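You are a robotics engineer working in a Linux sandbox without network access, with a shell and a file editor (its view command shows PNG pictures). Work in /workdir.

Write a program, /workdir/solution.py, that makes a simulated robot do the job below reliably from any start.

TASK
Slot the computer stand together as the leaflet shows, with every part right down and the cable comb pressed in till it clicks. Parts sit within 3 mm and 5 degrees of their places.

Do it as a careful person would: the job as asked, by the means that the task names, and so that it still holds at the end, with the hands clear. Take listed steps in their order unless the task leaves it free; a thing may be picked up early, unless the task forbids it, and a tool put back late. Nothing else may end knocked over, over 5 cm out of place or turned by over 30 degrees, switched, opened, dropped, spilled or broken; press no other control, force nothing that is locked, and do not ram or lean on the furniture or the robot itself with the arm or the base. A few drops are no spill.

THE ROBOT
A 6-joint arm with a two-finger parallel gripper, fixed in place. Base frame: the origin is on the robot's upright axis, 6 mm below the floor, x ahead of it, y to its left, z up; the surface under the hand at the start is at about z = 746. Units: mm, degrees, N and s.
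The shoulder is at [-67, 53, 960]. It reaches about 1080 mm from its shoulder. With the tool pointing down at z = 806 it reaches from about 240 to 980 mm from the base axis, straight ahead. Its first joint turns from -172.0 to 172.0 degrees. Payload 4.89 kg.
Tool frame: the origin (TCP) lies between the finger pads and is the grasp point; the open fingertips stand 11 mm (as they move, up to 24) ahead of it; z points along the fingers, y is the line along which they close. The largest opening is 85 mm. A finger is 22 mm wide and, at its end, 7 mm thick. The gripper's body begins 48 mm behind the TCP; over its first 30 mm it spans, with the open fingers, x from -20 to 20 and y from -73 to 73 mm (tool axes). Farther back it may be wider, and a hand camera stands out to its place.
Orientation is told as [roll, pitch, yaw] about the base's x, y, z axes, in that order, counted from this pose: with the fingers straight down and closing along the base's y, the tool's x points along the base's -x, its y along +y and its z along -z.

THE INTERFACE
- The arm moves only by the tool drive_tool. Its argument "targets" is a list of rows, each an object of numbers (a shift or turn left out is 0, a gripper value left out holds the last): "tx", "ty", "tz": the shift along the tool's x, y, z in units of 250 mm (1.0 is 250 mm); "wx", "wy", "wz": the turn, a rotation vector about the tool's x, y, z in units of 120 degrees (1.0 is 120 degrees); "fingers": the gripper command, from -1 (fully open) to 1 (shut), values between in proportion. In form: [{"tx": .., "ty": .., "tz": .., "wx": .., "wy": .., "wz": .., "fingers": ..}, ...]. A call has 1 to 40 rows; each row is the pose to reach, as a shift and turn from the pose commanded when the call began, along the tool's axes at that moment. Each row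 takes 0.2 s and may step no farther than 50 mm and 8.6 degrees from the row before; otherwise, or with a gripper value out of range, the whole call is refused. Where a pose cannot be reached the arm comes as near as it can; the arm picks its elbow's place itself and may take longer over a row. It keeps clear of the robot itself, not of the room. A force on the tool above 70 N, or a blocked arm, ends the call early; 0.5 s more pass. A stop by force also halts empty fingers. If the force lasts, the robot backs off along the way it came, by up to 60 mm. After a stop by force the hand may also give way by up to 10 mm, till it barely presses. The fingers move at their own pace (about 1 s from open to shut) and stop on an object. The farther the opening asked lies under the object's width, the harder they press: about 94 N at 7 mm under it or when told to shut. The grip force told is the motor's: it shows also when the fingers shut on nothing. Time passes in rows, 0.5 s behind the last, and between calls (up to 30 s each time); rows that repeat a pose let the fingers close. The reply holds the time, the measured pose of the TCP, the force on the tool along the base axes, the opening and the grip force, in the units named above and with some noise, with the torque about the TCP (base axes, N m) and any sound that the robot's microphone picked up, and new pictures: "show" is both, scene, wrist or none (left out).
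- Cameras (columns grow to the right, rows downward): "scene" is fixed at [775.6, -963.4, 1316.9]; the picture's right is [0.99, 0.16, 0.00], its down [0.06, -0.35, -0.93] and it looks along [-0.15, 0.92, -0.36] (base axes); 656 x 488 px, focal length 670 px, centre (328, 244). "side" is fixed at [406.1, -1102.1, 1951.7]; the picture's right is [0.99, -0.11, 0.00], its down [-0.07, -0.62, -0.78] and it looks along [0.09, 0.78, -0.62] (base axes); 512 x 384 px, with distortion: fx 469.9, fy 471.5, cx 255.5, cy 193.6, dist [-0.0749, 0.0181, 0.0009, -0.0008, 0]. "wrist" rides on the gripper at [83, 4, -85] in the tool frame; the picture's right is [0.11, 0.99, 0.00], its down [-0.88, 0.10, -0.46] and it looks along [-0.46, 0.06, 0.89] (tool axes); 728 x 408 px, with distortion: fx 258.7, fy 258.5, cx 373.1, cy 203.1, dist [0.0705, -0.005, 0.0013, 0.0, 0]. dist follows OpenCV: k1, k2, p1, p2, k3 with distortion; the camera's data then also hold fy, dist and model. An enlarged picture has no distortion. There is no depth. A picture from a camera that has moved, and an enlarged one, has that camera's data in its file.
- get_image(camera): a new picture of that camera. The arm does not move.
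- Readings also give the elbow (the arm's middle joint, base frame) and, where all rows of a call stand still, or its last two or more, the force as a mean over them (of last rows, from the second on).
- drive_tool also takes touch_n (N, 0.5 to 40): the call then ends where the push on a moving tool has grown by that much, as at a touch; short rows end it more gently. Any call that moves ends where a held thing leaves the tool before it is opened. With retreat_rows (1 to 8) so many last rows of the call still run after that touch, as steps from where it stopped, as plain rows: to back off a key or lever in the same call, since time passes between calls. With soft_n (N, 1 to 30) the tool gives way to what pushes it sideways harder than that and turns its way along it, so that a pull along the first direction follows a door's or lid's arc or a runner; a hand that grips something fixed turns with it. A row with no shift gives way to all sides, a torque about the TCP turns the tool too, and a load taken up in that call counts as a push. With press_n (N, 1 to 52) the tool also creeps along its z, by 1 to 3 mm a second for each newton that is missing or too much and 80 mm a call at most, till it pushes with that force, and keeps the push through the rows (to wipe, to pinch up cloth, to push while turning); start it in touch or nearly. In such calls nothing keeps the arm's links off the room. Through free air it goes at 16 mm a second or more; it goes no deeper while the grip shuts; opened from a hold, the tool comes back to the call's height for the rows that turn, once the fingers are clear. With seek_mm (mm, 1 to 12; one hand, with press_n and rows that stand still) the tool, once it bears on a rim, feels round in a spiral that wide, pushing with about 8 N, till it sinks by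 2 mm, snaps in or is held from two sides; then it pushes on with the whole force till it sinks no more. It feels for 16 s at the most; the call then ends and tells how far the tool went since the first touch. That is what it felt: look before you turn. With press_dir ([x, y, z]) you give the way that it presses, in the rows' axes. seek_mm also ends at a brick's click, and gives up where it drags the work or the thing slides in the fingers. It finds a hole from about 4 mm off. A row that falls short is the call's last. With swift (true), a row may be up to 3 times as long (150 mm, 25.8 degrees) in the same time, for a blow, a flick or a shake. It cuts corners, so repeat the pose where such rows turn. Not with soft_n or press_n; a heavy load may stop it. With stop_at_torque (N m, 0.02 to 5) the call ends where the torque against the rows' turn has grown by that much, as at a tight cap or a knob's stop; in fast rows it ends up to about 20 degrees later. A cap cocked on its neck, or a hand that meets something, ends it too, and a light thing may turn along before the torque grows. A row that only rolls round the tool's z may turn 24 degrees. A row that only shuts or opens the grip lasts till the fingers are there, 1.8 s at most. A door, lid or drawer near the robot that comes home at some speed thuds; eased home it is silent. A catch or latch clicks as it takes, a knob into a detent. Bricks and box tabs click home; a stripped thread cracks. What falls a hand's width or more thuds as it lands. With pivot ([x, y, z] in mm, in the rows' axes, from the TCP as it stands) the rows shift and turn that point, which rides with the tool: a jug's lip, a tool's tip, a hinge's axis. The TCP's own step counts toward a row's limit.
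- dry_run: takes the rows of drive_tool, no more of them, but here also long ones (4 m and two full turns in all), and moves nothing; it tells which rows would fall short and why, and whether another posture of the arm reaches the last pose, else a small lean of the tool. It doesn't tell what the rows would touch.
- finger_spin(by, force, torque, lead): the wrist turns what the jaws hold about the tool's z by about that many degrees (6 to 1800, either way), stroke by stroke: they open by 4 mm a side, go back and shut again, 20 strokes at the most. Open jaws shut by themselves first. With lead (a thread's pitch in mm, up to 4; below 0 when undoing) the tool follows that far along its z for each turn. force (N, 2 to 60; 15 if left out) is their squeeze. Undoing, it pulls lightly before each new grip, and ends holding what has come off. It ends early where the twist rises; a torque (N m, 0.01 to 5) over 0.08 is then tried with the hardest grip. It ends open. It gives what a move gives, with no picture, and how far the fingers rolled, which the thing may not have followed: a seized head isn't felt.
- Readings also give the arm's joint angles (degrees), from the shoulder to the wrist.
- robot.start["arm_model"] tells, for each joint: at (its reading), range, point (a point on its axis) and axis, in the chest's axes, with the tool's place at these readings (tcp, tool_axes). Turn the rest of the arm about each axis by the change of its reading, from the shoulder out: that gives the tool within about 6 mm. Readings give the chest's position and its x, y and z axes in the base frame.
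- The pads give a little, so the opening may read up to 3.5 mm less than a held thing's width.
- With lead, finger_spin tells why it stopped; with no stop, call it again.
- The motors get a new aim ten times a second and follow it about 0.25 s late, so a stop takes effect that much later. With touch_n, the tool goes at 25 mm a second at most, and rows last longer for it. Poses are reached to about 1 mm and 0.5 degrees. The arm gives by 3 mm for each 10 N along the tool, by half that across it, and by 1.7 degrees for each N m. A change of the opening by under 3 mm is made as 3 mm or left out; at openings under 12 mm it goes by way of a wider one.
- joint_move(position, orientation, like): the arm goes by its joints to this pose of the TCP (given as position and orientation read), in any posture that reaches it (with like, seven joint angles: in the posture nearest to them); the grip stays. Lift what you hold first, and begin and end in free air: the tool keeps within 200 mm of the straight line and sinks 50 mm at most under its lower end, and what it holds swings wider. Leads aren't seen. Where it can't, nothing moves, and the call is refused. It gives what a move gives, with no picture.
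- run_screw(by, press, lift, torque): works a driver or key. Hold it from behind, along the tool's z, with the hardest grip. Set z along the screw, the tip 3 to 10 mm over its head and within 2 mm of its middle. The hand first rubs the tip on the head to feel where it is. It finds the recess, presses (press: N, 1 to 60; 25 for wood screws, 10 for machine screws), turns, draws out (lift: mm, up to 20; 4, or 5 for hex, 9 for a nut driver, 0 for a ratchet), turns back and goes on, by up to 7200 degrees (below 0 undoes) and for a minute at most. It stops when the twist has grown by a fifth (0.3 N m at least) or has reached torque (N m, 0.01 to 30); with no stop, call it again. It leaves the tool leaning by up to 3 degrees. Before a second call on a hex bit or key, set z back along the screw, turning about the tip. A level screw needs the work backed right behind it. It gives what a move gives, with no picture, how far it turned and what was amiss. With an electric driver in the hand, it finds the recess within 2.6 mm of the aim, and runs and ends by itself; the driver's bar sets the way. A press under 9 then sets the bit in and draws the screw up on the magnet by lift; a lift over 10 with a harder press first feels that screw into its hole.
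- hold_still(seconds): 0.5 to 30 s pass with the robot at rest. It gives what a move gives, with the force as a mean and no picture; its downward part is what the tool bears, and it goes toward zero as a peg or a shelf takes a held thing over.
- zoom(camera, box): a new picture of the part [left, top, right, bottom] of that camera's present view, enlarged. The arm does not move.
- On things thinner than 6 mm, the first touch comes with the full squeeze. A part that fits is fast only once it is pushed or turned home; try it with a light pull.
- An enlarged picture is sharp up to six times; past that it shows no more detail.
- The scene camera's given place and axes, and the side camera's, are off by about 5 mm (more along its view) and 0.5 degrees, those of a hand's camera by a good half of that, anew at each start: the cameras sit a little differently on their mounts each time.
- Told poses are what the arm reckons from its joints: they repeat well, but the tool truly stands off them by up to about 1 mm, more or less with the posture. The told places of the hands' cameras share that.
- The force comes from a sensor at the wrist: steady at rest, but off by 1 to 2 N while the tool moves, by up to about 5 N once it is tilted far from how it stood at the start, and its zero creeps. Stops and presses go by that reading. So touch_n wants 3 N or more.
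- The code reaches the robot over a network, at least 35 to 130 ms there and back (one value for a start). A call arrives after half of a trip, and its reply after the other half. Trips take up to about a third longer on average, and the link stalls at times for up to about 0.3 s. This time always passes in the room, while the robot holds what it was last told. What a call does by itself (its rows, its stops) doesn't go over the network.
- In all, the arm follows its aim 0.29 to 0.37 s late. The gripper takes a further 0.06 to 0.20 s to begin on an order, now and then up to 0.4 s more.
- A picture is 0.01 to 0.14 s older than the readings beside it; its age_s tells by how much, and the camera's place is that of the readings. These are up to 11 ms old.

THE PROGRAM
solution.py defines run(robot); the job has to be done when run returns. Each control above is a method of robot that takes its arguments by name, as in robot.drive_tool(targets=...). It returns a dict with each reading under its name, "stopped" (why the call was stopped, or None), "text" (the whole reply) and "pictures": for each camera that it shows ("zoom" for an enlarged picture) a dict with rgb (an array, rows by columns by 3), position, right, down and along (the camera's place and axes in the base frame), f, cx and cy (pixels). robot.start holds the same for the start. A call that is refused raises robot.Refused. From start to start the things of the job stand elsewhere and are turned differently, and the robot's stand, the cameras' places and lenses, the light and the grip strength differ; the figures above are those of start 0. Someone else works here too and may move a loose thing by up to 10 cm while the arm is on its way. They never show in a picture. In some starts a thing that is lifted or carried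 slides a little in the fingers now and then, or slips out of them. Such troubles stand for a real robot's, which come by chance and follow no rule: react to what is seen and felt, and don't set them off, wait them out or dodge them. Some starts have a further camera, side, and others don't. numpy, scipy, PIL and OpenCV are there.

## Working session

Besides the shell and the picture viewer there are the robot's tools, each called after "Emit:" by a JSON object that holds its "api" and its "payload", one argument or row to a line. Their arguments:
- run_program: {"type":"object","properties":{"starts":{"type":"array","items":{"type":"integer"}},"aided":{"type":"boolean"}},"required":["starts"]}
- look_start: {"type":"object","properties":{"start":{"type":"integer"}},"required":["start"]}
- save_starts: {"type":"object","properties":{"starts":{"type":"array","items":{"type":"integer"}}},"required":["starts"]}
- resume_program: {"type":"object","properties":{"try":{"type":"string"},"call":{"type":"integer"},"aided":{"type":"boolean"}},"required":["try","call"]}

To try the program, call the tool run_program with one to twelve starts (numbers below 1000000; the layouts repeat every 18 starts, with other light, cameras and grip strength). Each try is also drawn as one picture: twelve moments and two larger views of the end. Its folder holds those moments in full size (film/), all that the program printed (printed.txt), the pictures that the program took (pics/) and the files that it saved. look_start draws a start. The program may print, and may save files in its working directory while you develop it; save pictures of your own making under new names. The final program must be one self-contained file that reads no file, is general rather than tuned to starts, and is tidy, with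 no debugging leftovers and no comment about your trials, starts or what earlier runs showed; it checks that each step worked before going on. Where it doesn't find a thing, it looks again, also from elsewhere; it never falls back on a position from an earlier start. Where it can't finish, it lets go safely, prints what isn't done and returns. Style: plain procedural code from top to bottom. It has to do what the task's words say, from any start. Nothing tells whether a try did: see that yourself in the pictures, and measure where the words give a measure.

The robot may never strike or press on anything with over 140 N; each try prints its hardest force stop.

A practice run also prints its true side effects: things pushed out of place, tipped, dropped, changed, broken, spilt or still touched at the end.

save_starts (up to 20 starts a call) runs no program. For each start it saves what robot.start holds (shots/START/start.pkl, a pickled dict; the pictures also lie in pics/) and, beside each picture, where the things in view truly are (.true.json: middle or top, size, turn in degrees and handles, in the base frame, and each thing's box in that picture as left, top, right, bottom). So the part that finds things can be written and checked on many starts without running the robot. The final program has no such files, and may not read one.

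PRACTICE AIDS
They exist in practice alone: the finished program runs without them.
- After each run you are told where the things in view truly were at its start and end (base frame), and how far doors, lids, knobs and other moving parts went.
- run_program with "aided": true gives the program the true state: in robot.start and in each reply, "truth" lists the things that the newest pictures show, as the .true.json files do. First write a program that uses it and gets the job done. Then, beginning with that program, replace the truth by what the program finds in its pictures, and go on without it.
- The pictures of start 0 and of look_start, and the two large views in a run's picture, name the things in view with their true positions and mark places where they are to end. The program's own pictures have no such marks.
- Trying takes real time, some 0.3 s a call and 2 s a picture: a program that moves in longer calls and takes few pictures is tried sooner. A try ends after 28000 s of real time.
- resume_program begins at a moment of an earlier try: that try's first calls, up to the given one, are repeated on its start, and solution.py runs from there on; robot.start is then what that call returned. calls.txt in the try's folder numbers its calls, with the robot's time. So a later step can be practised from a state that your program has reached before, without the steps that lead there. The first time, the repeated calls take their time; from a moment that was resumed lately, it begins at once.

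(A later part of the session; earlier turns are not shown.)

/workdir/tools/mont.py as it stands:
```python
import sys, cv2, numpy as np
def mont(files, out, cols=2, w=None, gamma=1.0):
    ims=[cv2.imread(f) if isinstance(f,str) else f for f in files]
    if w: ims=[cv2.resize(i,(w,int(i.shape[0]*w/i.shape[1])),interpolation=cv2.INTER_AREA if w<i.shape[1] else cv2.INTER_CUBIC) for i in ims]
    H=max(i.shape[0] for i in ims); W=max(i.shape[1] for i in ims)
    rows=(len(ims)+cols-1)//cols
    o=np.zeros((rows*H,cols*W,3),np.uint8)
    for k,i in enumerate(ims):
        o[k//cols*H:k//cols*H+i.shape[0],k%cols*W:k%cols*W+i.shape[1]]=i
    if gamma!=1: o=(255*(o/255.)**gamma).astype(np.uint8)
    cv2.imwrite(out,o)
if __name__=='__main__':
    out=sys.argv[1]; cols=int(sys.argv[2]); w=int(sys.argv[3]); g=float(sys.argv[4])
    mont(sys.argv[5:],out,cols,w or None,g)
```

```bash
cd /workdir && cat src/50_look.py src/60_hold.py
```

```text
# ---------------------------------------------------------------- finding the things

def wide_views(poses):
    """A whole picture from each pose, or from a free place higher up and nearer to the robot."""
    views = []
    for T in poses:
        for back in range(0, 200, 20):
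            station = pose(*-back * unit(T[:2, 3]), 0.6 * back) @ T
            if is_free(station, 30):
                travel(station, None if W.held else 85)
                views.append(wide_view())
                break
    return views


def ring(radius, height, bearings, turn=0.0):
    return [pose(yaw=bearing) @ pose(radius, 0, W.table + height, yaw=turn) @ FINGERS_DOWN
            for bearing in bearings]


def poses_around(place, distance):
    place = [*place[:2], W.table]
    return [viewpoint(place, distance, heading(place) + turn, 22) for turn in (-110, 0, 110)]


def look_at(thing, opening=None, distance=None):
    """Enlarged pictures of a thing from two sides from which it is in plain sight, side by side."""
    middle, large = middle_of(thing), is_large(thing)
    points = to_room(thing, thing.shape.skin[::7])
    points = points[points[:, 2] >= middle[2]]
    outward = pose(*middle, yaw=heading(middle))
    options = []
    for turn, (slant, side), lean in product(range(-150, 181, 30), ((5, 50), (24, 0), (5, -50)), (0, 15, 30, 42)):
        T = viewpoint(middle, distance or (230 if large else 200), yaw_of(W.aim) + turn, slant) @ pose(y=side)
        T = outward @ pose(pitch=-lean) @ inv(outward) @ T
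        if in_reach(T):
            eye = (T @ W.mount)[:3, 3]
            cost = abs(turn) / 150 + abs(posture(T).last) / 300 + lean / 30
            options.append((cost + 5 * hidden(points, eye, others(thing), 0).mean(), T, unit(eye - middle)))
    views, rays = [], []
    for _, T, ray in sorted(options, key=lambda option: option[0]):
        if len(rays) < 2 and all(ray @ other < 0.94 for other in rays) and is_free(T):
            travel(T, opening)
            views.append(close_views(thing, 2 if large else 1) + ([wide_view()] if thing.base else []))
            rays.append(ray)
    return views


def best_fit(guesses, views, reach, **freedom):
    """Of several guesses at one thing, the one that matches best once it is fitted."""
    for guess in guesses:
        fit(guess, views, level_freedom(guess, **freedom), reach)
    return max(guesses, key=lambda guess: guess.match + 0.3 * guess.score, default=None)


def foot_among(guesses, views):
    """The guess whose slots and socket show that it is the foot, turned the right way round."""
    feet = []
    for guess, turn in product(guesses, (0, 180)):
        foot, W.scale = thing_at('foot', guess.T @ pose(yaw=turn)), guess.guess[4]
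        fit(foot, views, level_freedom(foot), 10, scale_freedom=0 if W.foot else 0.05)
        feet.append((foot.match * foot.holes, foot, W.scale))
    merit, foot, W.scale = max(feet, key=lambda entry: entry[0], default=(0, None, W.scale))
    return foot if merit > 0.06 else None


def find_foot():
    """Find the foot and the leaflet from high above the place that the scene camera looks at."""
    scene = make_view(W.robot.start['pictures']['scene'], 'scene')
    eye, ray = scene.told[:3, 3], scene.told[:3, 2]
    spot, views = eye + ray * (W.table - eye[2]) / ray[2], []
    for radius, height, turns in ((660, 390, (5, -15, -35)), (560, 340, (-55, -25, -5, 20))):
        views += wide_views(ring(radius, height, heading(spot) + np.array(turns)))
        foot = foot_among(search('foot', views, spot, 650, 4, any_scale=True), views)
        if foot:
            W.foot, W.things, W.table = foot, [foot], foot.T[2, 3] - FOOT_HEIGHT * W.scale
            guesses = search('leaflet', views + [scene], foot.T[:3, 3], 600, 3)
            guesses = [guess for guess in guesses if guess.score > max(0.25, 0.8 * guesses[0].score)]
            W.things += [best_fit(guesses, views, 20, rise=0)] if guesses else []
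            return
    raise Setback('the foot was not found')


def calibrate():
    """Fit the foot, the kit's scale and the hand camera's seat together, to pictures from many sides."""
    place, views = W.foot.T[:3, 3], []
    for distance, turn, roll, pitch in ((300, 0, 0, 0), (240, -80, 0, 0), (240, 70, 0, 0),
                                        (240, 0, 20, 12), (240, 0, -20, -12), (170, 0, 0, 0)):
        T = viewpoint(place, distance, heading(place) + turn, 18, roll, pitch)
        T = next((T for T in (pose(*-back * unit(place[:2])) @ T for back in (0, 40, 80)) if is_free(T)), None)
        if T is not None:
            travel(T)
            views += close_views(W.foot, 2)
    for reach in (10, 5, 2):
        fit(W.foot, views, level_freedom(W.foot), reach, (4, 0.5), 0.05)
    if W.foot.match < 0.45:
        raise Setback('the foot could not be measured')
    W.table = W.foot.T[2, 3] - FOOT_HEIGHT * W.scale


def move_stand(old):
    """Take the parts that are in place along with the foot, which stood at the old pose."""
    for thing in W.things:
        if thing.seat is not None:
            thing.T = W.foot.T @ inv(old) @ thing.T


def fit_foot(views):
    """Follow a small shift of the foot; tells whether it is still about where it was."""
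    old = W.foot.T
    if fit(W.foot, views, level_freedom(W.foot, rise=0.1), 7) < 0.45:
        W.foot.T = old
    move_stand(old)
    return W.foot.match >= 0.45


def find_foot_again():
    old, known = W.foot.T, W.things
    for distance in (340, 420):
        views = wide_views(poses_around(old[:3, 3], distance))
        W.things = [thing for thing in others(W.foot) if thing.seat is None]
        foot = foot_among(search('foot', views, old[:3, 3], 220, 4), views)
        W.things = known
        if foot:
            W.foot.T = foot.T
            move_stand(old)
            if fit_foot(sum(look_at(W.foot, distance=290), [])):
                return
            old = W.foot.T
    raise Setback('the foot was lost')


def likeliest(kind, views, centre, radius, any_face):
    """Guesses at things of this kind that are not yet known, the best first."""
    guesses = search(kind, views, centre, radius, KIT[kind] + 3, any_face)
    if SHAPES[kind].colour != 'wood':
        return [guess for guess in guesses if guess.score > max(0.12, 0.5 * guesses[0].score)][:4]
    best_fit(guesses, views, 6, rise=5 if any_face else 0.3, tip=5 * any_face)
    guesses = [guess for guess in guesses if guess.score > 0.45]
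    return sorted(guesses, key=lambda guess: -guess.match - guess.ends / 2)[:4]


def survey(turn=0.0):
    """Pictures of all the table that is in reach."""
    bearing = heading(W.foot.T[:3, 3])
    return wide_views(ring(510, 270, bearing + np.linspace(-32, 34, 4), turn)
                      + ring(790, 270, bearing + np.linspace(32, -32, 6), turn))


def take_stock():
    views = survey()
    for thing in others(W.foot):
        thing.T[2, 3] = W.table
        fit(thing, views, level_freedom(thing, rise=0), 12)
    for kind in KIT:
        for guess in likeliest(kind, views, W.foot.T[:3, 3], 700, False):
            if len(loose_parts(kind)) < KIT[kind] and not overlaps(guess):
                W.things.append(guess)
    # Between the large things there is surely table. The rails lie on a board.
    outline = ConvexHull(np.concatenate([to_room(thing, thing.shape.points)[:, :2]
                                         for thing in W.things if is_large(thing)]))
    grid = np.array(list(product(*map(np.arange, outline.min_bound, outline.max_bound, (25, 25)), [W.table])))
    W.spots = grid[gap_to([outline.equations], grid[:, :2]) < -30]
    for rail in loose_parts('rail'):
        W.spots[np.all(np.abs(to_model(rail, W.spots)) < (130, 60, 99), axis=1), 2] = W.table + BOARD_HEIGHT


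def loose_parts(kind):
    return [thing for thing in W.things if thing.kind == kind and not thing.base]


def lose(part):
    """Strike a part that is no longer where it was thought to be, and remember that place."""
    W.things, W.lost_at = others(part), middle_of(part)
    W.held = None if W.held is part else W.held


def levelled(thing):
    """A copy of the thing, with the axis that is nearest to the vertical set upright."""
    up = thing.T[2, :3]
    axis = np.sign(up) * (np.abs(up) == np.abs(up).max())
    return turned(thing, np.degrees(np.arccos(min(axis @ up, 1))) * unit(np.cross(axis, up)))


def measure(part):
    """Look closely at a loose part, to see exactly how it lies; tells whether it is there."""
    views, guesses = sum(look_at(part, 50), []), [turned(part, (0, 0, 0))]
    known, W.things = W.things, others(part)
    if part.kind == 'rail':
        guesses += [thing_at('rail', part.T @ pose(x=shift)) for shift in (-20, -10, 10, 20)]
    elif not is_large(part):
        guesses = [guess for guess in search(part.kind, views, middle_of(part), 25, 8, True, apart=0)
                   if guess.score > 0.15]
    if guesses:
        for guess in guesses:
            fit(guess, views, level_freedom(guess, rise=10 if is_large(part) else 1), 7 if is_large(part) else 3)
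        best = max(guesses, key=lambda guess: guess.evidence)
        for roll in range(0, 360, 90 if part.kind == 'rail' else 360):
            tipped = turned(best, (roll, 0, 0))
            fit(tipped, views, level_freedom(tipped, tip=10), 6)
            level = levelled(tipped)
            fit(level, views, level_freedom(level), 4)
            guesses += [tipped if tipped.match > max(level.match, best.match) + 0.1 else level]
        vars(part).update(vars(max(guesses, key=lambda guess: (guess.match > 0.6, guess.evidence))))
    W.things = known
    return bool(guesses) and part.match > 0.6 and part.ends > 0.4


def recover(kind):
    """Find and measure a part that has gone astray: around where it was last, and then everywhere."""
    place, ruled_out = W.lost_at, []
    for distance, turn in ((330, None), (None, 0), (400, None), (None, 70), (None, -70)):
        if distance and place is not None:
            guesses = likeliest(kind, wide_views(poses_around(place, distance)), place, 240, True)
        else:
            guesses = likeliest(kind, survey(turn), W.foot.T[:3, 3], 700, True) if turn is not None else []
        for guess in guesses:
            if sum(norm(middle_of(guess) - middle) < 15 for middle in ruled_out) < 2:
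                ruled_out.append(middle_of(guess))
                W.things.append(guess)
                if measure(guess) and not overlaps(guess):
                    W.lost_at = None
                    return guess
                W.things.pop()
    raise GiveUp('it was not found')


def fetch(kind, slotted):
    """Find and measure a loose part. One that has gone astray comes first: it may be in the way."""
    for _ in range(6):
        loose = sorted(loose_parts(kind), key=lambda part: ((part.holes > 0.35) != slotted, -part.score))
        if W.lost_at is not None or not loose:
            part = recover(kind)
        elif not measure(part := loose[0]):
            lose(part)
            continue
        if kind != 'rail' or lean_of(part.T) > 30 or (part.holes > 0.35) == slotted:
            return part
        if sum(thing.kind == kind for thing in W.things) < KIT[kind]:
            W.lost_at = middle_of(part)
    raise GiveUp('it was not found')


# ---------------------------------------------------------------- taking hold

# Where the fingers can close on each part: the point between them, the roll and yaw that turn the
# closing line from the part's y, the width there, and a cost. A rail is held off its middle, so that
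# the hand's camera sees its end.
HOLDS = {
    'comb': [((0, 0, 15), 0, 0, 18, 0), ((0, 0, 15), 0, 90, 32, 1)],
    'stop': [((0, 0, 18), 0, 0, 20, 0), ((0, 0, 18), 0, 90, 24, 0.3)],
    'pad': [((0, 0, 8.5), 0, 0, 20, 0), ((0, 0, 8.5), 0, 90, 32, 0.3)],
    'cheek': [((8, 0, 52), 0, 0, 9, 0), ((-25, 0, 48), 0, 0, 9, 1), ((-34, 0, 33), 90, 0, 66, 4),
              ((85.2, 0, 96), 0, 90, 13.6, 6), ((85.2, 0, 99.5), 0, 90, 13.6, 6.5)],
    'rail': [((x, 0, z), roll, 0, width, abs(abs(x) - 45) / 30) for x in (-70, -45, 0, 45, 70)
             for z, roll, width in ((-9, 0, 20), (-12, 90, 24))],
}


def grasps_of(part):
    """Ways to hold a part as it lies: a cost, the tool's pose in the part's axes, the width, the opening."""
    grasps = []
    for (point, roll, yaw, width, cost), tilt, flip in product(HOLDS[part.kind], range(0, 360, 5), (0, 180)):
        G = pose(*np.multiply(point, W.scale), roll=roll, yaw=yaw) @ pose(pitch=tilt) @ pose(yaw=flip) @ FINGERS_DOWN
        lean, width = 180 - lean_of(part.T @ G), width * W.scale
        blind = {'rail': point[0] * G[0, 0] <= 0, 'cheek': G[0, 0] > 0.5}.get(part.kind, False)
        cost -= 0.5 * point[0] * part.T[2, 0] * (part.kind == 'rail')
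        for depth, room in product((6, 3, 0, -3, -6, -9) if lean < 67 else (), (16, 8)):
            grasps.append((cost + lean / 20 + 1.5 * blind + (6 - depth) / 6 + (16 - room) / 10,
                           G @ pose(z=depth * W.scale - fingertip(width)), width, min(width + room, 85)))
    return grasps


def grips_well(part, G, width, opening):
    """Whether both pads bear on enough of the part, and the open hand is clear of it."""
    face = np.array(list(product(range(-10, 11, 2), [width / 2 - 1.5], fingertip(width) - np.arange(1, 30, 2))))
    solids, hand = part.shape.solids, hand_at(G, opening).shape.skin
    areas = [4 * np.sum(gap_to(solids, apply(G, face * [1, side, 1]) / W.scale) < 0) for side in (1, -1)]
    return min(areas) >= 40 and gap_to(solids, apply(G, hand) / W.scale).min() > 0.8


def crowding(part, T, width, opening, support=None):
    """A cost for how near the hand comes to other things at this pose; infinite where it cannot go."""
    if not (in_reach(T) and in_reach(raised(T, 60))):
        return np.inf
    points = np.r_[hand_points(T, opening), hand_points(T, width), hand_points(raised(T, 25), opening)]
    if clearance(points, others(part)) < 1.2:
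        return np.inf
    beside = [thing for thing in others(part, support) if not is_plate(thing)]
    return max(0, 7 - clearance(points, beside, floor=False)) / 2.5


def plan(part, goals, steepest, support=None):
    """The best grasp that takes the part from where it lies to one of the goals, with that goal."""
    grasps, best, least, at_part, tried = grasps_of(part), None, np.inf, {}, 0
    if not grasps or not goals:
        return None
    upward = np.array([grasp[1][:3, 2] for grasp in grasps]) @ np.array([goal[2, :3] for goal in goals]).T
    leans = np.degrees(np.arccos(np.clip(-upward, -1, 1)))
    costs = np.array([[grasp[0]] for grasp in grasps]) + np.where(leans < steepest, leans / 15, np.inf)
    # A part that cannot be set upright yet is best laid with its top slanting toward the robot.
    costs += [lean_of(goal) / 4 + 4 * abs(goal[:2, 2] @ unit(goal[:2, 3]) + 0.75) for goal in goals]
    for i, j in zip(*np.unravel_index(np.argsort(costs, axis=None, kind='stable'), costs.shape)):
        if costs[i, j] >= least or tried > (300 if best else 4000):
            break
        _, G, width, opening = grasps[i]
        if i not in at_part:
            at_part[i] = crowding(part, part.T @ G, width, opening) if grips_well(part, G, width, opening) else np.inf
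        if costs[i, j] + at_part[i] < least:
            tried += 1
            cost = costs[i, j] + at_part[i] + crowding(part, goals[j] @ G, width, opening, support)
            cost += sum(abs(posture(T @ G).last) for T in (part.T, goals[j])) / 700
            if cost < least:
                least, best = cost, SimpleNamespace(G=G, width=width, opening=opening, goal=goals[j], index=j)
    return best


def still_there(part, freedom):
    """Fit the part to a new look from where the hand is; tells whether it shows."""
    fit(part, close_views(part, 2 if is_large(part) else 1), freedom, 4)
    return part.match > 0.5 and part.ends > 0.35


def close_on(part, T, width):
    """Lower the open fingers round the part to this pose, and shut them."""
    travel(raised(T, 30))
    move(T, stride=4, touch_n=5)
    if W.tool[2, 3] - T[2, 3] > 4:
        raise Setback('the fingers met something on the way down')
    move(W.aim)
    set_fingers(0)
    if not width - 4 < W.opening < width + 2.5:
        raise Setback('the fingers did not close on it')


def pick(part, way):
    """Take the part in the planned way, and lift it off what bears it."""
    W.room = way.opening
    travel(raised(part.T @ way.G, 45), way.opening)
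    if not still_there(part, level_freedom(part, 3, 0, 1)):
        raise Setback('it has moved')
    close_on(part, part.T @ way.G, way.width)
    # The fingers centre and square the part; along their faces it stays as it lay.
    left = step_between(W.tool, part.T @ way.G) * [1, 0, 1, 0, 1, 0]
    grip = from_step(left) @ inv(way.G)
    part.T = W.tool @ grip
    if part.kind == 'rail' and not still_there(part, level_freedom(part, 3, 1, 1)):
        raise Setback('it has moved')
    W.held, W.grip = part, grip
    move(raised(W.aim, 16), stride=4)


def measure_grip(part):
    """See how the part sits in the fingers: it may have slid down, or swung about them."""
    large = is_large(part)
    views = close_views(part, 2 if large else 1)
    squeezed = np.abs(W.grip[1, :3]) > 0.7
    freedom = np.r_[np.where(squeezed, 1, (4 * large, 4 * large, 6)), 3 * (large and squeezed[0]), 0, 1]
    guesses = [thing_at(part.kind, raised(W.tool @ W.grip, -slide)) for slide in (0, 4, 8, 12, 16)]
    merits = [fit(guess, views, freedom, 3, blockers=others(part)) - 0.01 * k for k, guess in enumerate(guesses)]
    if max(merits) < 0.65:
        for swing, slide in product(range(-50, 51, 10), (0, 6)):
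            pads = pose(z=fingertip(W.opening) - 8)
            guesses.append(thing_at(part.kind, raised(W.tool @ pads @ pose(pitch=swing) @ inv(pads) @ W.grip, -slide)))
            freedom = np.r_[np.where(squeezed, 1, 6), np.where(squeezed, 10, 1)]
            merits.append(fit(guesses[-1], views, freedom, 6, blockers=others(part)) - 0.1)
    if max(merits) > 0.5:
        part.T = guesses[np.argmax(merits)].T
        part.match, W.grip = max(merits), inv(W.tool) @ part.T


def let_go():
    """Open the fingers a little and go up."""
    W.held = None
    set_fingers(max(W.room, W.opening))
    move(raised(W.aim, 15), stride=8)
    move(raised(W.aim, 45), stride=20)


def resting_places(part):
    """Poses in which the part can be set down, at least as upright as it is, with room around it."""
    if part.kind == 'rail':
        rests = [pose(roll=roll) for roll in (0, 90, -90, 180)]
    else:
        rests = [T for T in rests_of(part.shape) if np.abs(T[2, int(is_large(part)):3]).max() > 0.99]
    spots, beside = np.array(W.spots), [thing for thing in others(part) if not is_plate(thing)]
    spots[plate_gaps(spots) < 0, 2] = W.table + FOOT_HEIGHT * W.scale
    nearest = KDTree(np.concatenate([[(0, 0, 0)]] + [to_room(thing, thing.shape.skin) for thing in beside])[:, :2])
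    places = []
    for rest, yaw in product([T for T in rests if lean_of(T) < lean_of(part.T) + 25],
                             np.arange(0, 360, 24) + W.random.uniform(0, 24)):
        skin = apply(pose(yaw=yaw) @ rest, part.shape.skin * W.scale)
        shift = np.r_[-skin.mean(0)[:2], 3 - skin[:, 2].min()]
        outline = (skin + shift)[::len(skin) // 40] * [1, 1, 0]
        sole = spots[:, None] + outline * (0.8 if part.kind == 'cheek' and lean_of(rest) < 1 else 0.5)
        steps = plate_gaps(sole.reshape(-1, 3)).reshape(sole.shape[:2])
        room = nearest.query((spots[:, None] + outline)[..., :2], distance_upper_bound=70)[0].min(1)
        even = (steps.max(1) < -12) | (steps.min(1) > 12)
        merit = np.where(even & (room > 10), np.minimum(room, 70) - np.abs(norm(spots[:, :2]) - 650) / 8, -np.inf)
        merit, chosen = merit + W.random.uniform(0, 15, len(spots)), []
        for spot in spots[np.argsort(-merit)[:np.sum(merit > -np.inf)]]:
            if len(chosen) < 3 and all(norm(spot - other) > 100 for other in chosen):
                chosen += [spot] if clearance(skin + shift + spot, others(part)) > 2 else []
        places += [pose(*spot + shift, yaw=yaw) @ rest for spot in chosen]
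    return places


def rolling_places(rail):
    """Poses from which a rail tips onto its next face, with one end over an edge to leave room for a finger."""
    places = []
    for plate, side, across, roll in product(filter(is_plate, W.things), range(4), range(-90, 91, 30),
                                             (27, -27, 117, -117)):
        if abs(roll) < lean_of(rail.T) - 20:
            edge, rest = plate.shape.skin[:, side % 2].max() * W.scale, pose(roll=roll)
            sole = apply(rest, rail.shape.skin * W.scale)[:, 2].min()
            T = plate.T @ pose(yaw=90 * side) @ pose(edge - 28, across * W.scale, 1 - sole) @ rest
            if clearance(apply(T, rail.shape.skin * W.scale), others(rail, plate), floor=False) > 8:
                places.append(T)
    return places


def set_down(goal):
    """Lower the held part till it touches, and let it go."""
    travel(raised(goal @ inv(W.grip), 30))
    measure_grip(W.held)
    T = goal @ inv(W.grip)
    travel(raised(T, 12))
    move(raised(T, -14), stride=1.5, touch_n=4)
    part, W.held = W.held, None
    set_fingers(W.opening + 6)
    move(W.aim @ pose(z=-25), stride=5)
    let_go()
    lose(part)


def put_aside():
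    """Set the held part down where there is room, or else on whatever is under it."""
    for place in sorted(resting_places(W.held), key=lambda T: round(T[2, :3] @ W.grip[2, :3], 1)):
        if crowding(W.held, place @ inv(W.grip), W.opening, W.room) < np.inf:
            return set_down(place)
    move(raised(W.aim, W.table - W.aim[2, 3]), stride=4, touch_n=4)
    lose(W.held)
    let_go()


def turn_up(part):
    """Lay a part down so that it is easier to put in."""
    way = plan(part, resting_places(part) + (rolling_places(part) if part.kind == 'rail' else []), 64)
    if not way:
        raise Setback('there is no way to take hold of it')
    pick(part, way)
    set_down(way.goal)
```

```bash
cd /workdir && cat src/70_main.py; cat dev/hooks.py dev/drop.py; cat tools/rep.sh tools/mv.sh
```

```text
# ---------------------------------------------------------------- putting together

# How far each part goes in from where it first meets its seat.
ENTRY = {'comb': 6.0, 'cheek': 11.0, 'rail': 24.0, 'stop': 10.0, 'pad': 10.0}


def rail_seat(y):
    return 0, y, NOTCH_FLOOR + 16 + SLOPE * y


# The leaflet's steps: the part, its kind, what it goes on, and its place on that.
STEPS = [
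    ('cable comb', 'comb', 'foot', (0, SOCKET_Y, -SOCKET_DEPTH)),
    ('right cheek', 'cheek', 'foot', (CHEEK_X, 0, 0)),
    ('left cheek', 'cheek', 'foot', (-CHEEK_X, 0, 0)),
    ('middle rail', 'rail', 'foot', rail_seat(0)),
    ('front rail', 'rail', 'foot', rail_seat(-NOTCH_X)),
    ('rear rail', 'rail', 'foot', rail_seat(NOTCH_X)),
    ('right stop', 'stop', 'front rail', (PEG_X, 0, 0)),
    ('left stop', 'stop', 'front rail', (-PEG_X, 0, 0)),
    ('right pad', 'pad', 'rear rail', (PEG_X, 0, 0)),
    ('left pad', 'pad', 'rear rail', (-PEG_X, 0, 0)),
]


def clicked():
    return bool(W.sounds) and W.sounds[-1] != 'pop'


def refit(thing, views, freedom):
    """Fit a part that is in place again, if it shows well enough."""
    old = thing.T
    if fit(thing, views, freedom, 3) < 0.55:
        thing.T = old


def measure_seat(part, base, seat):
    """From just above it, find the pose that the held part has to go to."""
    bearers = [thing for thing in W.things if thing.kind == 'cheek'] if part.kind == 'rail' else [base]
    for last in (False, True):
        travel(raised(base.T @ seat @ inv(W.grip), ENTRY[part.kind] + 25))
        eye, blockers = (W.tool @ W.mount)[:3, 3], W.things + [hand_at(W.tool, W.opening)]
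        points = [to_room(thing, thing.shape.points[edges_in_sight(thing, eye, [b for b in blockers if b is not thing])])
                  for thing in bearers]
        views = [wide_view()] + zoomed_views(np.concatenate(points), 2.2, 3 if is_large(part) else 2)
        if fit_foot(views) or last:
            break
        find_foot_again()
    measure_grip(part)
    if part.kind != 'rail':
        if base is not W.foot:
            refit(base, views, (2, 1, 0.3, 0, 0, 0.3))
        return base.T @ seat
    # A rail goes where the notches of the two cheeks are, a hair away from their higher walls.
    for cheek in bearers:
        refit(cheek, views, (0.1, 0.05, 0, 1, 0, 0.05))
    goal = base.T @ seat
    notches = [apply(inv(goal) @ cheek.T, (seat[1, 3] - 0.2, 0, seat[2, 3] - 16)) for cheek in bearers]
    return goal @ pose(*np.mean(notches, axis=0)[:2], yaw=wrap(2 * heading(notches[0] - notches[1])) / 2)


def push(T, limit, home):
    """Push down harder and harder, till home(height over T) holds or the force is at its limit; then ease off.

    The aim gives way to any side force, so that the push stays straight.
    """
    start = W.aim
    for _ in range(16):
        force, height = W.force - W.tare, W.tool[2, 3] - T[2, 3]
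        if force[2] > limit - 4 or force[2] > 15 and home(height) or height < -4:
            break
        if move(pose(*0.1 * force[:2], -min(5, (limit - force[2]) / 2.8)) @ W.aim, stride=2.6):
            break
    move(raised(start, W.tool[2, 3] - 1 - start[2, 3]), stride=4)
    return home(height)


def press_home(part, T):
    """Push the held part right down, with the tool going to this pose."""
    if 180 - lean_of(T) > 30:
        return push(T, 15, lambda height: True)
    if part.kind == 'comb':
        return push(T, 60, lambda height: clicked())
    for x, y in ((0, 0), (1, 0.7), (-1, -0.7), (-1.5, 0.7), (1.5, -0.7)):
        beside = pose(*part.T[:2, :2] @ (x, y)) @ T
        move(raised(beside, W.aim[2, 3] - T[2, 3]))
        if push(T, 42, lambda height: height < 0.8) or W.tool[2, 3] - T[2, 3] < 2.6:
            return True
    return False


def feel_down(T, entry):
    """Lower the held part gently to this pose of the tool; gives the height at which it is stopped."""
    travel(raised(T, entry + 4))
    move(raised(T, -1), stride=2.5, touch_n=8)
    return W.tool[2, 3] - T[2, 3]


def insert(part, base, seat):
    """Bring the held part to its seat, feel for the opening and push the part in."""
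    goal, entry, tries = measure_seat(part, base, seat), ENTRY[part.kind] * W.scale, []
    for x, y in ((0, 0), (0, 1.2), (0, -1.2), (1.5, 0), (-1.5, 0), (0, 3), (0, -3), (3.5, 0), (-3.5, 0)):
        T = goal @ pose(x, y) @ inv(W.grip)
        tries.append((feel_down(T, entry), T))
        if tries[-1][0] < entry - 3.5:
            break
        move(raised(W.aim, 6))
    else:
        height, T = min(tries, key=lambda entry: entry[0])
        if height > entry - 0.8:
            move(raised(W.aim, 20))
            raise Setback('it did not go into its seat')
        feel_down(T, entry)
    press_home(part, T)
    part.base, part.seat = base, seat
    let_go()


def align(views, thing):
    """Shift the views from one place so that they show this thing just where it is known to be."""
    seen = thing_at(thing.kind, thing.T)
    if fit(seen, views, level_freedom(seen, 1, 0, 0.3), 3, blockers=others(thing)) > 0.45:
        for view in views:
            view.told = thing.T @ inv(seen.T) @ view.told


def offset_of(part):
    """How far a part that has been put in is off its seat: along and about its own axes."""
    sides = look_at(part, 50)
    if not fit_foot(sum(sides, [])):
        find_foot_again()
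        sides = look_at(part, 50)
    for views in sides:
        align(views, part.base)
    goal = part.base.T @ part.seat
    guesses = [thing_at(part.kind, T) for T in (goal, part.T, raised(goal, 4), raised(goal, 9))]
    freedom = (3, 3, 6, 3 * (part.kind == 'cheek'), 3 * is_large(part), 3)
    matches = [fit(guess, sum(sides, []), freedom, 4, blockers=others(part)) for guess in guesses]
    part.T = guesses[np.argmax(matches - 0.01 * np.arange(len(guesses)))].T
    if max(matches) < 0.55:
        lose(part)
        raise Setback('it did not stay in its seat')
    return step_between(goal, part.T)


def too_high(part, off):
    return off[2] + abs(np.radians(off[4])) * (CHEEK_X if part.kind == 'rail' else 60) > 1.7


def askew(part, off):
    return norm(off[:2]) > (1.3 if is_large(part) else 2) or abs(off[3]) > 1.1


def press_on(part, off):
    """Press a part down with the shut fingertips: a rail near each cheek, at its higher end first."""
    goal, top = part.base.T @ part.seat, part.shape.skin[:, 2].max() * W.scale
    for x in np.copysign(80, off[4]) * np.array([-1, 1]) if part.kind == 'rail' else [0]:
        poses = [goal @ pose(x * W.scale, 0, top + fingertip(0), yaw=yaw) @ FINGERS_DOWN for yaw in (0, 180)]
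        T = min(poses, key=lambda T: crowding(part, T, 0, 0, part.base) + abs(posture(T).last) / 100)
        if crowding(part, T, 0, 0) < np.inf:
            travel(raised(T, 30), 0)
            move(T, stride=3, touch_n=5)
            push(T, 64 if part.kind == 'comb' else 42, lambda height: part.kind == 'comb' and clicked())
            move(raised(W.aim, 40), stride=15)


def straighten(part, off):
    """Take hold of a part again, draw it to its place while bearing down on the foot, and push it home."""
    goal = part.base.T @ part.seat
    part.T = goal @ from_step(off * [1, 1, 1, 0, part.kind == 'rail', 0])
    way = plan(part, [goal], 25, part.base)
    if not way:
        raise Setback('there is no way to take hold of it')
    T, W.room = goal @ way.G, way.opening
    travel(raised(part.T @ way.G, 45), way.opening)
    close_on(part, part.T @ way.G, way.width)
    move(raised(W.aim, -5), stride=2.6)
    for _ in range(3):
        if norm((W.force - W.tare)[:2]) < 12:
            move(pose(*(T - W.tool)[:2, 3]) @ W.aim, stride=1)
    press_home(part, T)
    let_go()


def install(name, kind, base, place, part=None):
    """Do one step, or go on with a part that is in already, until the part is seen to sit right."""
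    turns = (90,) if kind == 'cheek' else (0, 180)
    seats = [pose(*np.multiply(place, W.scale), yaw=turn) for turn in turns]
    trouble, corrections = 'it does not sit right', 0
    for _ in range(12):
        try:
            if part is None or all(thing is not part for thing in W.things) or not (W.held or part.base):
                part = fetch(kind, slotted=name != 'middle rail')
                way = plan(part, [base.T @ seat for seat in seats], 56 if kind == 'cheek' else 31, base)
                if not way:
                    turn_up(part)
                    continue
                pick(part, way)
            if W.held:
                insert(part, base, min(seats, key=lambda seat: norm(step_between(base.T @ seat, way.goal)[3:])))
            off = offset_of(part)
            if is_near(part) and (corrections >= 2 or not (too_high(part, off) or askew(part, off))):
                return part
            corrections += 1
            if kind == 'cheek' or kind != 'comb' and (corrections % 2 == 0 or not too_high(part, off)):
                straighten(part, off)
            else:
                press_on(part, off)
        except Setback as setback:
            trouble = str(setback)
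            put_aside() if W.held else let_go()
    raise GiveUp(trouble)


def is_near(part):
    off = step_between(part.base.T @ part.seat, part.T)
    return norm(off[:3]) < 2.7 and norm(off[3:]) < 4 and (part.kind != 'comb' or clicked())


def withdraw():
    """Put down what is held, and take the hand up and away."""
    if W.held:
        put_aside()
    place = W.aim[:2, 3] * min(1, 650 / norm(W.aim[:2, 3]))
    travel(pose(*place, W.table + 320, yaw=yaw_of(W.aim)) @ FINGERS_DOWN)


def run(robot):
    begin(robot)
    placed, name = {}, 'foot'
    try:
        find_foot()
        calibrate()
        take_stock()
        placed['foot'] = W.foot
        for name, kind, base, place in STEPS:
            placed[name] = install(name, kind, placed[base], place)
        for name, kind, base, place in STEPS[3:6]:
            placed[name] = install(name, kind, placed[base], place, placed.pop(name))
        print('The stand is together.')
    except (Setback, GiveUp, robot.Refused) as trouble:
        print(f'Stopped at the {name}: {trouble}.')
        print('Not done:', ', '.join(step[0] for step in STEPS if step[0] not in placed))
    try:
        withdraw()
    except (Setback, robot.Refused) as trouble:
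        print(f'The hand could not withdraw: {trouble}.')


# ======== development hooks (not part of the final program)
import pickle, time, traceback
LOG = []
NAMES = {'stand foot':'foot','side cheek':'cheek','slotted rail':'rail','plain rail':'rail','front stop':'stop','rest pad':'pad','cable comb':'comb','cheek rack':'rack','computer stand leaflet':'leaflet'}
def dbg(*a):
    with np.printoptions(precision=1, suppress=True, linewidth=200):
        print(getattr(getattr(W,'robot',None),'n',0), *[round(float(x),2) if isinstance(x,(float,np.floating)) else x for x in a], file=open('dbg.txt','a'))
def snapshot():
    ix=lambda t: next((i for i,u in enumerate(W.things) if u is t),None)
    return dict(scale=W.scale, table=W.table, err=dict(W.camera_error), things=[(t.kind,t.T.copy(),dict(seat=t.seat,base=ix(t.base),holes=t.holes,score=t.score)) for t in W.things], grip=W.grip, held=ix(W.held), aim=W.aim, spots=list(W.spots), sounds=list(W.sounds))
class Spy:
    def __init__(s, robot):
        s._r = robot; s.start = robot.start; s.Refused = robot.Refused; s.truth = robot.start.get('truth'); s.n = 0; s.npic=0; s.busy=0
        s.file=open('log.pkl','wb'); pickle.dump(robot.start,s.file)
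    def __getattr__(s, name):
        def call(**kw):
            t=time.time(); r = getattr(s._r, name)(**kw); s.n += 1; s.busy+=time.time()-t
            if r.get('truth') is not None: s.truth = r['truth']
            for k, c in r.get('pictures', {}).items():
                s.npic+=1
                pickle.dump(dict(pic=dict(c, rgb=cv2.imencode('.png', c['rgb'])[1]), camera=kw.get('camera'), tool=W.tool, opening=W.opening, truth=r.get('truth'), tag='/'.join(STACK), n=s.n, state=snapshot()), s.file); s.file.flush()
            if 'position' in r:
                s.clock=r['clock']
                known=('clock','position','orientation','wrist_','mean force','gripper_width','grip_force','joint','elbow','chest')
                extra=[l[:170] for l in r['text'].split('\n') if not l.startswith(known)]
                opts={k:v for k,v in kw.items() if k!='targets'}
                print(s.n, r['clock'], STACK[-1:], len(kw.get('targets',[])), opts, r['position'], r['orientation'], 'F', r['wrist_force'], r['wrist_torque'], 'w', r['gripper_width'], r['grip_force'], 'j7', r['joint angles'][6], extra, file=open('moves.txt','a'))
            return r
        return call
def true_things(truth):
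    out=[]
    for t in truth or []:
        if t['name'] in NAMES:
            k=NAMES[t['name']]; th=thing_at(k,None); th.name=t['name']; th.tilt=t['tilt']
            th.T=pose(*t['centre'],yaw=t['yaw']+(90 if k in('cheek','leaflet') else 0))@pose(*(-th.shape.middle*scale_of(th)))
            out.append(th)
    return out
def say(t):
    if isinstance(t,np.ndarray) and t.shape==(4,4): return f'<{t[0,3]:.0f},{t[1,3]:.0f},{t[2,3]:.1f}>'
    if isinstance(t,np.ndarray): return np.array2string(t,precision=1,suppress_small=True)
    if hasattr(t,'G'): return f'grasp at {say(t.G)} w{t.width:.0f} o{t.opening:.0f} goal lean {180-lean_of(t.goal@t.G):.0f}'
    if hasattr(t,'kind'):
        m=middle_of(t); s=f'{t.kind}({m[0]:.0f},{m[1]:.0f},{m[2]:.0f} l{lean_of(t.T):.0f} s{t.score:.2f} m{t.match:.2f}'+(f' h{t.holes:.2f} e{t.ends:.2f}' if t.shape.radius>50 else '')
        c=[middle_of(u)-m for u in true_things(getattr(W.robot,'truth',None)) if u.kind==t.kind]
        return s+(' true%+.0f%+.0f%+.0f'%tuple(min(c,key=norm)) if c else '')+')'
    if isinstance(t,(list,tuple)): return '' if t and hasattr(t[0],'rgb') else '['+' '.join(say(u) for u in t[:4])+']'
    if isinstance(t,(float,np.floating)): return f'{t:.1f}'
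    return '' if callable(t) else str(t)
STACK=[]
def spy_on(name, args=1, after=None):
    f=globals().get(name)
    if f is None: return
    def g(*a,**k):
        STACK.append(name); t=time.process_time()
        try: r=f(*a,**k)
        except (Setback,GiveUp) as e:
            if not hasattr(e,'told'): e.told=1; dbg('  '*len(STACK)+'!!', name, type(e).__name__, e)
            raise
        finally: STACK.pop()
        t=time.process_time()-t
        if args is not None: dbg('  '*len(STACK)+name, *[say(x) for x in a[:args]], *(['->',say(r)] if r is not None else []), *([after(*a)] if after else []), *([f'{t:.0f}s'] if t>3 else []))
        return r
    globals()[name]=g
def hook_all():
    spy_on('find_foot',0,lambda:say(W.things)+f' s{W.scale:.3f}'); spy_on('calibrate',0,lambda:say(W.foot)+f' s{W.scale:.3f} '+say(step_between(np.eye(4),W.camera_error['wrist'])))
    spy_on('take_stock',0,lambda:' '.join(say(t) for t in W.things))
    spy_on('measure_grip',1,lambda p:say(inv(W.grip)[:3,3])); spy_on('fit_foot',0,lambda v:say(W.foot))
    spy_on('push',2,lambda T,*a:f'height {W.tool[2,3]-T[2,3]:.1f}')
    for n in 'measure plan still_there offset_of refit likeliest turn_up straighten press_on install lose set_down'.split(): spy_on(n)
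    for n in 'find_foot_again withdraw'.split(): spy_on(n,0)
    spy_on('feel_down',0)
    for n in 'pick insert measure_seat close_on let_go fetch recover survey'.split(): spy_on(n,None)
_run = run
def run(robot):
    t0=time.time(); spy=Spy(robot); hook_all()
    try: _run(spy)
    except Exception: dbg(traceback.format_exc()); raise
    finally:
        dbg('real', time.time()-t0, 'robot', spy.busy, 'cpu', time.process_time(), 'pics', spy.npic, 'clock', spy.__dict__.get('clock'))


# ======== development: let parts fall on the way, to practise the recovery
import os
_rng=np.random.default_rng(int(os.getcwd().split('start')[-1])); _drive=drive; _travel=travel; _pick=pick; DROP=SimpleNamespace(armed=False,on=False,n={})
CHANCE=dict(comb=0.3,cheek=0.5,rail=0.4,stop=0.4,pad=0.4)
def pick(part,way):
    _pick(part,way); k=sum(t.base is not None for t in W.things)
    DROP.armed=_rng.uniform()<CHANCE[part.kind] and k not in DROP.n; DROP.n[k]=1
def drive(way,opening=None,**o):
    if DROP.armed and W.held and len(way)>8 and not o:
        DROP.armed=False
        far=[k for k,T in enumerate(way) if norm(T[:2,3]-way[0][:2,3])>20 and norm(T[:2,3]-way[-1][:2,3])>20] or [3]
        k=_rng.choice(far); part=W.held; _drive(way[:k]); W.held=None; _drive([way[k]],W.opening+14); part.T=W.tool@W.grip; lose(part)
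        W.held=None; dbg('!! INJECTED',part.kind); raise Setback('dropped')
    return _drive(way,opening,**o)
# short report of a run number
for d in /workdir/runs/$1_start${2:-*}; do echo "== ${d##*/}"; python3 - $d <<'P'
import sys,re
out=''
for l in open(sys.argv[1]+'/dbg.txt'):
    w=l.split()
    if len(w)<2: continue
    n,k=w[0],w[1]
    if k=='calibrate': out+=re.search(r'm0\.\d+',l).group()+' '+re.search(r' s[01]\.\d{3}',l).group()+' |'
    elif k=='measure' and 'False' in l: out+=f' notthere@{n}:{w[2].split("(")[0]}'
    elif k=='feel_down': out+=f' f{w[3]}'
    elif k=='push': out+=(' p' if 'True' in l else ' P!')+l.split('height ')[1].split()[0]
    elif k=='offset_of':
        v=[float(x) for x in l.split('[')[-1].split(']')[0].split()]
        if max(map(abs,v))>1.15: out+=f' off@{n}'+str(v).replace(' ','')
    elif k=='measure_grip': pass
    elif k=='install': out+=f' {w[2][0]}{w[3][0]}@{n}|'
    elif k in('straighten','press_on','turn_up','find_foot_again'): out+=f' {k.upper()}@{n}'
    elif k=='!!': out+=f' !!{n} '+' '.join(w[2:])+';'
    elif k=='real': out+=' '+' '.join(x.split('.')[0] for x in w[1:])
    elif 'Error' in l or 'File ' in l: out+='\n'+l.strip()
out=re.sub(r"( !!\d+ ([^;]*);)( !!\d+ \2;)+",r"\1(rep)",out).replace(" Setback","");out=re.sub(r" f-?[01]\.\d p-?[01]\.\d","",out);print(out[:1300])
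P
done
awk -v a=$2 -v b=$3 '$1>=a && $1<=b' /workdir/runs/$1/moves.txt | sed -E "s/ \{\}//; s/(F \[[^]]*\]) \[[^]]*\]/\1/; s/the force on the tool changed.*/touch/; s/, /,/g; s/\['|'\]//g; s/^([0-9]+) [0-9.]+/\1/" | cut -c1-${4:-230}
```

```bash
cd /workdir && sh tools/rep.sh 022 10; sh tools/mv.sh 022_start10 68 90 260; awk '$1>=60 && $1<=130' runs/022_start10/dbg.txt | cut -c1-260; ls runs/022_start10
```

```text
== 022_start10
m0.91  s1.060 | cc@75| !!77 measure the arm was stopped on its way;(rep) notthere@110:cheek notthere@122:cheek notthere@148:cheek !!164 INJECTED cheek; !!164 measure_seat dropped; TURN_UP@198 TURN_UP@229 !!237 withdraw the arm was stopped on its way; real 451 robot 298 cpu 79 pics 88 clock 448
68 let_go 2 [407.7,489.2,798.2] [0.0,0.0,131.3] F [0.1,0.2,-0.3] w 35.1 0.1 j7 -89.6 []
69 let_go 3 [407.8,489.3,844.2] [-0.1,0.0,131.3] F [-0.2,0.1,-0.6] w 35.1 0.1 j7 -89.6 []
70 offset_of 9 [324.1,502.4,879.2] [0.0,0.0,131.3] F [0.4,0.1,-0.1] w 50.5 0.0 j7 -82.7 []
73 offset_of 9 [399.1,567.6,878.9] [0.0,0.0,131.3] F [0.3,0.1,-0.4] w 50.5 0.1 j7 -83.8 []
76 measure 20 [-308.8,668.6,954.1] [1.2,-2.1,133.1] F [27.1,-4.9,-4.9] w 49.7 0.0 j7 -24.9 []
77 measure 3 [-308.9,668.6,954.0] [1.2,-2.2,133.2] F [26.8,-4.8,-5.2] w 49.7 0.0 j7 -25.0 []
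78 let_go 1 [-309.0,668.6,954.0] [1.2,-2.2,133.2] F [26.8,-4.7,-5.0] w 49.7 0.0 j7 -25.0 []
79 let_go 2 [-310.2,666.8,964.5] [-0.5,-1.7,133.6] F [22.0,-11.8,-13.3] w 49.1 0.0 j7 -24.7 []
80 let_go 3 [-317.3,666.9,1015.3] [-0.6,-0.3,132.5] F [7.6,-9.4,-1.6] w 50.0 0.1 j7 -23.0 []
81 measure 4 [-315.9,670.2,1007.3] [2.4,-2.3,132.9] F [9.2,-7.2,6.4] w 53.7 1.5 j7 -24.7 stops so far: 1,the hardest at 90 N','stopped in row 4: the force on the tool passed its limit at 90 N (the readings are from after the stop); the commanded pose is now th
82 let_go 1 [-315.9,670.8,1008.5] [1.3,-1.9,133.1] F [9.4,-5.8,3.6] w 52.9 0.0 j7 -24.5 stops so far: 1,the hardest at 90 N
83 let_go 2 [-315.2,670.7,1018.4] [0.6,-1.4,132.9] F [8.9,-2.3,-6.1] w 54.3 0.1 j7 -24.0 stops so far: 1,the hardest at 90 N
84 let_go 3 [-319.2,671.2,1066.2] [0.9,-1.7,132.5] F [0.3,-0.1,-0.3] w 55.1 0.1 j7 -23.5 stops so far: 1,the hardest at 90 N
85 measure 5 [-315.9,670.0,1016.0] [0.3,-0.4,132.7] F [0.7,-0.4,0.2] w 50.0 0.0 j7 -23.6 stops so far: 2,the hardest at 134 N','stopped in row 4: the force on the tool passed its limit at 134 N (the readings are from after the stop); the commanded pose is now 
86 let_go 1 [-315.9,670.1,1016.3] [0.1,-0.4,132.7] F [0.7,-0.3,-0.7] w 50.0 0.0 j7 -23.5 stops so far: 2,the hardest at 134 N
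87 let_go 2 [-315.9,670.2,1031.2] [0.1,-0.4,132.6] F [0.8,-0.3,-0.8] w 50.0 0.0 j7 -23.5 stops so far: 2,the hardest at 134 N
88 let_go 3 [-315.8,669.9,1076.6] [0.2,-0.4,132.6] F [0.0,0.1,-0.4] w 50.0 0.2 j7 -23.5 stops so far: 2,the hardest at 134 N
89 measure 5 [-311.8,667.0,961.8] [1.2,-2.1,134.3] F [15.5,-8.2,10.3] w 50.5 1.7 j7 -25.9 heard: thud','stops so far: 2,the hardest at 134 N
90 let_go 1 [-311.8,667.1,961.8] [1.2,-2.2,134.3] F [15.4,-7.9,9.8] w 50.5 1.7 j7 -25.9 stops so far: 2,the hardest at 134 N
60       fit_foot -> True foot(435,514,751 l0 s0.00 m0.92 h0.89 e0.72 true-0+1+0)
61       measure_grip comb(407,490,795 l0 s0.00 m0.87 true-0+0+1) [-0.2 -0.1 33.2]
63     feel_down -> -0.5
66     push <408,490,786.6> 60 -> True height -1.9
75     fit_foot -> True foot(435,514,751 l0 s0.00 m0.93 h0.83 e0.95 true+0+1+0)
75   offset_of comb(407,489,763 l0 s0.00 m0.87 true-0+1-0) -> [-0.2 -0.  -0.9 -0.   0.  -0.1]
75 install cable comb -> comb(407,489,763 l0 s0.00 m0.87 true-0+1-0)
77       !! measure Setback the arm was stopped on its way
81       !! measure Setback the arm was stopped on its way
85       !! measure Setback the arm was stopped on its way
89       !! measure Setback the arm was stopped on its way
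93       !! measure Setback the arm was stopped on its way
97       !! measure Setback the arm was stopped on its way
101       !! measure Setback the arm was stopped on its way
110     measure cheek(-238,654,825 l0 s0.00 m0.33 h0.00 e0.33 true+412+132-16) -> False
110     lose cheek(-238,654,825 l0 s0.00 m0.33 h0.00 e0.33 true+412+132-16)
117       likeliest cheek -> [cheek(-64,575,743 l87 s0.47 m0.47 h0.00 e0.38 true+238+211+66)] 5s
122       measure cheek(-64,577,741 l90 s0.00 m0.30 h0.00 e0.27 true+238+209+68) -> False
calls.txt
dbg.txt
film
film.png
log.pkl
moves.txt
pics
printed.txt
solution.py
```

```bash
cd /workdir && awk '$1<=45' runs/022_start10/dbg.txt | cut -c1-700; python3 -c "
from PIL import Image
im=Image.open('runs/022_start10/film.png'); print(im.size)"; ls runs/022_start10/film; cat tools/sh.py tools/off.py
```

```text
6 find_foot [foot(436,514,752 l0 s0.00 m0.60 h0.61 e0.75 true-1+1-1) leaflet(580,742,875 l0 s0.55 m0.53 h0.00 e0.53)] s1.063 6s
25 calibrate foot(435,514,751 l0 s0.00 m0.91 h0.86 e0.94 true+0+1+0) s1.060 [ 0.3 -1.8  2.9  0.1  0.   0.5]
45   likeliest rack -> [rack(-250,509,751 l0 s0.61 m0.50 h0.00 e0.84) rack(236,719,750 l0 s0.75 m0.64 h0.00 e0.52) rack(82,346,750 l0 s0.57 m0.63 h0.00 e0.30) rack(257,696,751 l0 s0.64 m0.57 h0.00 e0.39)] 4s
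45   likeliest cheek -> [cheek(-234,659,810 l0 s0.58 m0.62 h0.00 e0.47 true+408+127-1) cheek(-195,628,809 l0 s0.54 m0.51 h0.00 e0.42 true+369+158+0) cheek(-138,589,809 l0 s0.58 m0.47 h0.00 e0.33 true+312+197+0) cheek(-175,599,808 l0 s0.46 m0.40 h0.00 e0.27 true+349+187+1)] 3s
45   likeliest rail -> [rail(592,375,763 l0 s0.78 m0.76 h0.72 e0.81 true-1+1+0) rail(694,288,763 l0 s0.72 m0.72 h0.68 e0.81 true-0+1-0) rail(658,315,763 l0 s0.77 m0.72 h0.07 e0.80 true-0+1-0) rail(-218,684,763 l0 s0.55 m0.46 h0.12 e0.43 true+809-308+0)] 5s
45   likeliest stop -> [stop(131,572,762 l0 s0.67 m0.00 true-0+1+1) stop(290,661,764 l0 s0.50 m0.00 true-1-0+5)] 4s
45   likeliest comb -> [comb(328,560,770 l0 s0.59 m0.00 true-1+1+0)]
45   likeliest pad -> [pad(246,710,754 l0 s0.42 m0.00 true-0-2+6) pad(88,617,753 l0 s0.33 m0.00 true-1+0-0) pad(406,489,760 l0 s0.28 m0.00 true-160+219+0)] 7s
45 take_stock foot(435,514,751 l0 s0.00 m0.91 h0.86 e0.94 true+0+1+0) leaflet(584,745,874 l0 s0.55 m0.66 h0.00 e0.67) rack(-250,509,751 l0 s0.61 m0.50 h0.00 e0.84) cheek(-234,659,810 l0 s0.58 m0.62 h0.00 e0.47 true+408+127-1) cheek(-138,589,809 l0 s0.58 m0.47 h0.00 e0.33 true+312+197+0) rail(592,375,763 l0 s0.78 m0.76 h0.72 e0.81 true-1+1+0) rail(694,288,763 l0 s0.72 m0.72 h0.68 e0.81 true-0+1-0) rail(658,315,763 l0 s0.77 m0.72 h0.07 e0.80 true-0+1-0) stop(131,572,762 l0 s0.67 m0.00 true-0+1+1) stop(290,661,764 l0 s0.50 m0.00 true-1-0+5) comb(328,560,770 l0 s0.59 m0.00 true-1+1+0) pad(246,710,754 l0 s0.42 m0.00 true-0-2+6) pad(88,617,753 l0 s0.33 m0.00 true-1+0-0) 27s
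(1280, 1000)
00_0s.png
01_29s.png
02_55s.png
03_73s.png
04_120s.png
05_141s.png
06_176s.png
07_213s.png
08_266s.png
09_321s.png
10_401s.png
11_449s.png
exec(open('/workdir/tools/off.py').read())
# usage: sh.py run n1 n2 ... : pictures of these calls with the model state of the following picture
L=load(sys.argv[1]); ims=[]
for n in sys.argv[2:]:
    raw=n.endswith('r'); n=int(n.rstrip('r'))
    i=min(range(len(L)),key=lambda i:abs(L[i]['n']-n)); j=next((j for j in range(i,len(L)) if L[j]['tag']!=L[i]['tag']),i)
    restore(L[j]); v=V(L[i]); print(L[i]['n'],L[i]['tag']); ims.append(cv2.resize(draw(v,[] if raw else W.things),(640,360)))
if len(ims)%2 and len(ims)>1: ims.append(0*ims[0])
cv2.imwrite('/workdir/v/a.png',np.vstack([np.hstack(ims[k:k+2]) for k in range(0,len(ims),2)]))
import sys,glob,pickle,types,time
sys.path.insert(0,'/workdir/tools')
from mont import mont
exec(''.join(open(f).read() for f in sorted(glob.glob('/workdir/src/*.py')))+open('/workdir/dev/hooks.py').read())
np.set_printoptions(precision=2,suppress=True,linewidth=200)
def dbg(*a): print(*[round(float(x),2) if isinstance(x,(float,np.floating)) else x for x in a])
def load(run):
    f=open(run+'/log.pkl','rb'); D=pickle.load(f)
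    if 'log' not in D:
        D=dict(start=D,log=[])
        try:
            while True: D['log'].append(pickle.load(f))
        except Exception: pass
    begin(types.SimpleNamespace(start=D['start']))
    for k in [k for k in SHAPES if k.startswith('hand')]: del SHAPES[k]
    return D['log']
def V(e):
    W.tool,W.opening=e['tool'],e['opening']
    return make_view(dict(e['pic'],rgb=cv2.imdecode(e['pic']['rgb'],1)),e['camera'])
def restore(e):
    s=e['state']; W.scale,W.table,W.camera_error,W.grip=s['scale'],s['table'],dict(s['err']),s['grip']; W.things=[thing_at(k,T) for k,T,f in s['things']]
    W.foot=next((t for t in W.things if t.kind=='foot'),None); W.tool,W.opening=e['tool'],e['opening']
    if 'aim' in s:
        W.aim,W.spots,W.sounds=s['aim'],s['spots'],s['sounds']; W.held=None if s['held'] is None else W.things[s['held']]
        for t,(k,T,f) in zip(W.things,s['things']): vars(t).update(f); t.base=None if f['base'] is None else W.things[f['base']]
def alltruth(L):
    seen={}
    for e in L:
        for t in e['truth'] or []:
            if not any(u['name']==t['name'] and norm(np.subtract(u['centre'],t['centre']))<10 for u in seen.values()): seen[len(seen)]=t
    f=[t for t in seen.values() if t['name']=='stand foot'][0]
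    W.scale=f['size'][0]/250; W.table=f['foot_top_z'][0]
    return true_things(seen.values())
def draw(view,things,g=0.7,hand=False,offs=None):
    im=(255*(view.rgb[...,::-1]/max(np.percentile(view.rgb,99),60)).clip(0,1)**g).astype(np.uint8).copy()
    for t in things:
        sh=edges_in_sight(t,eye_of(view)[:3,3],[o for o in things if o is not t]+[view.hand])
        px,_,ok=project(view,to_room(t,t.shape.points[sh]))
        for p in px[ok]: cv2.circle(im,tuple((p*16).astype(int)),14,(0,0,255),-1,cv2.LINE_AA,4)
    if hand:
        px,_,ok=project(view,to_room(view.hand,view.hand.shape.skin))
        for p in px[ok]: cv2.circle(im,tuple((p*16).astype(int)),14,(0,255,0),-1,cv2.LINE_AA,4)
    return im
```

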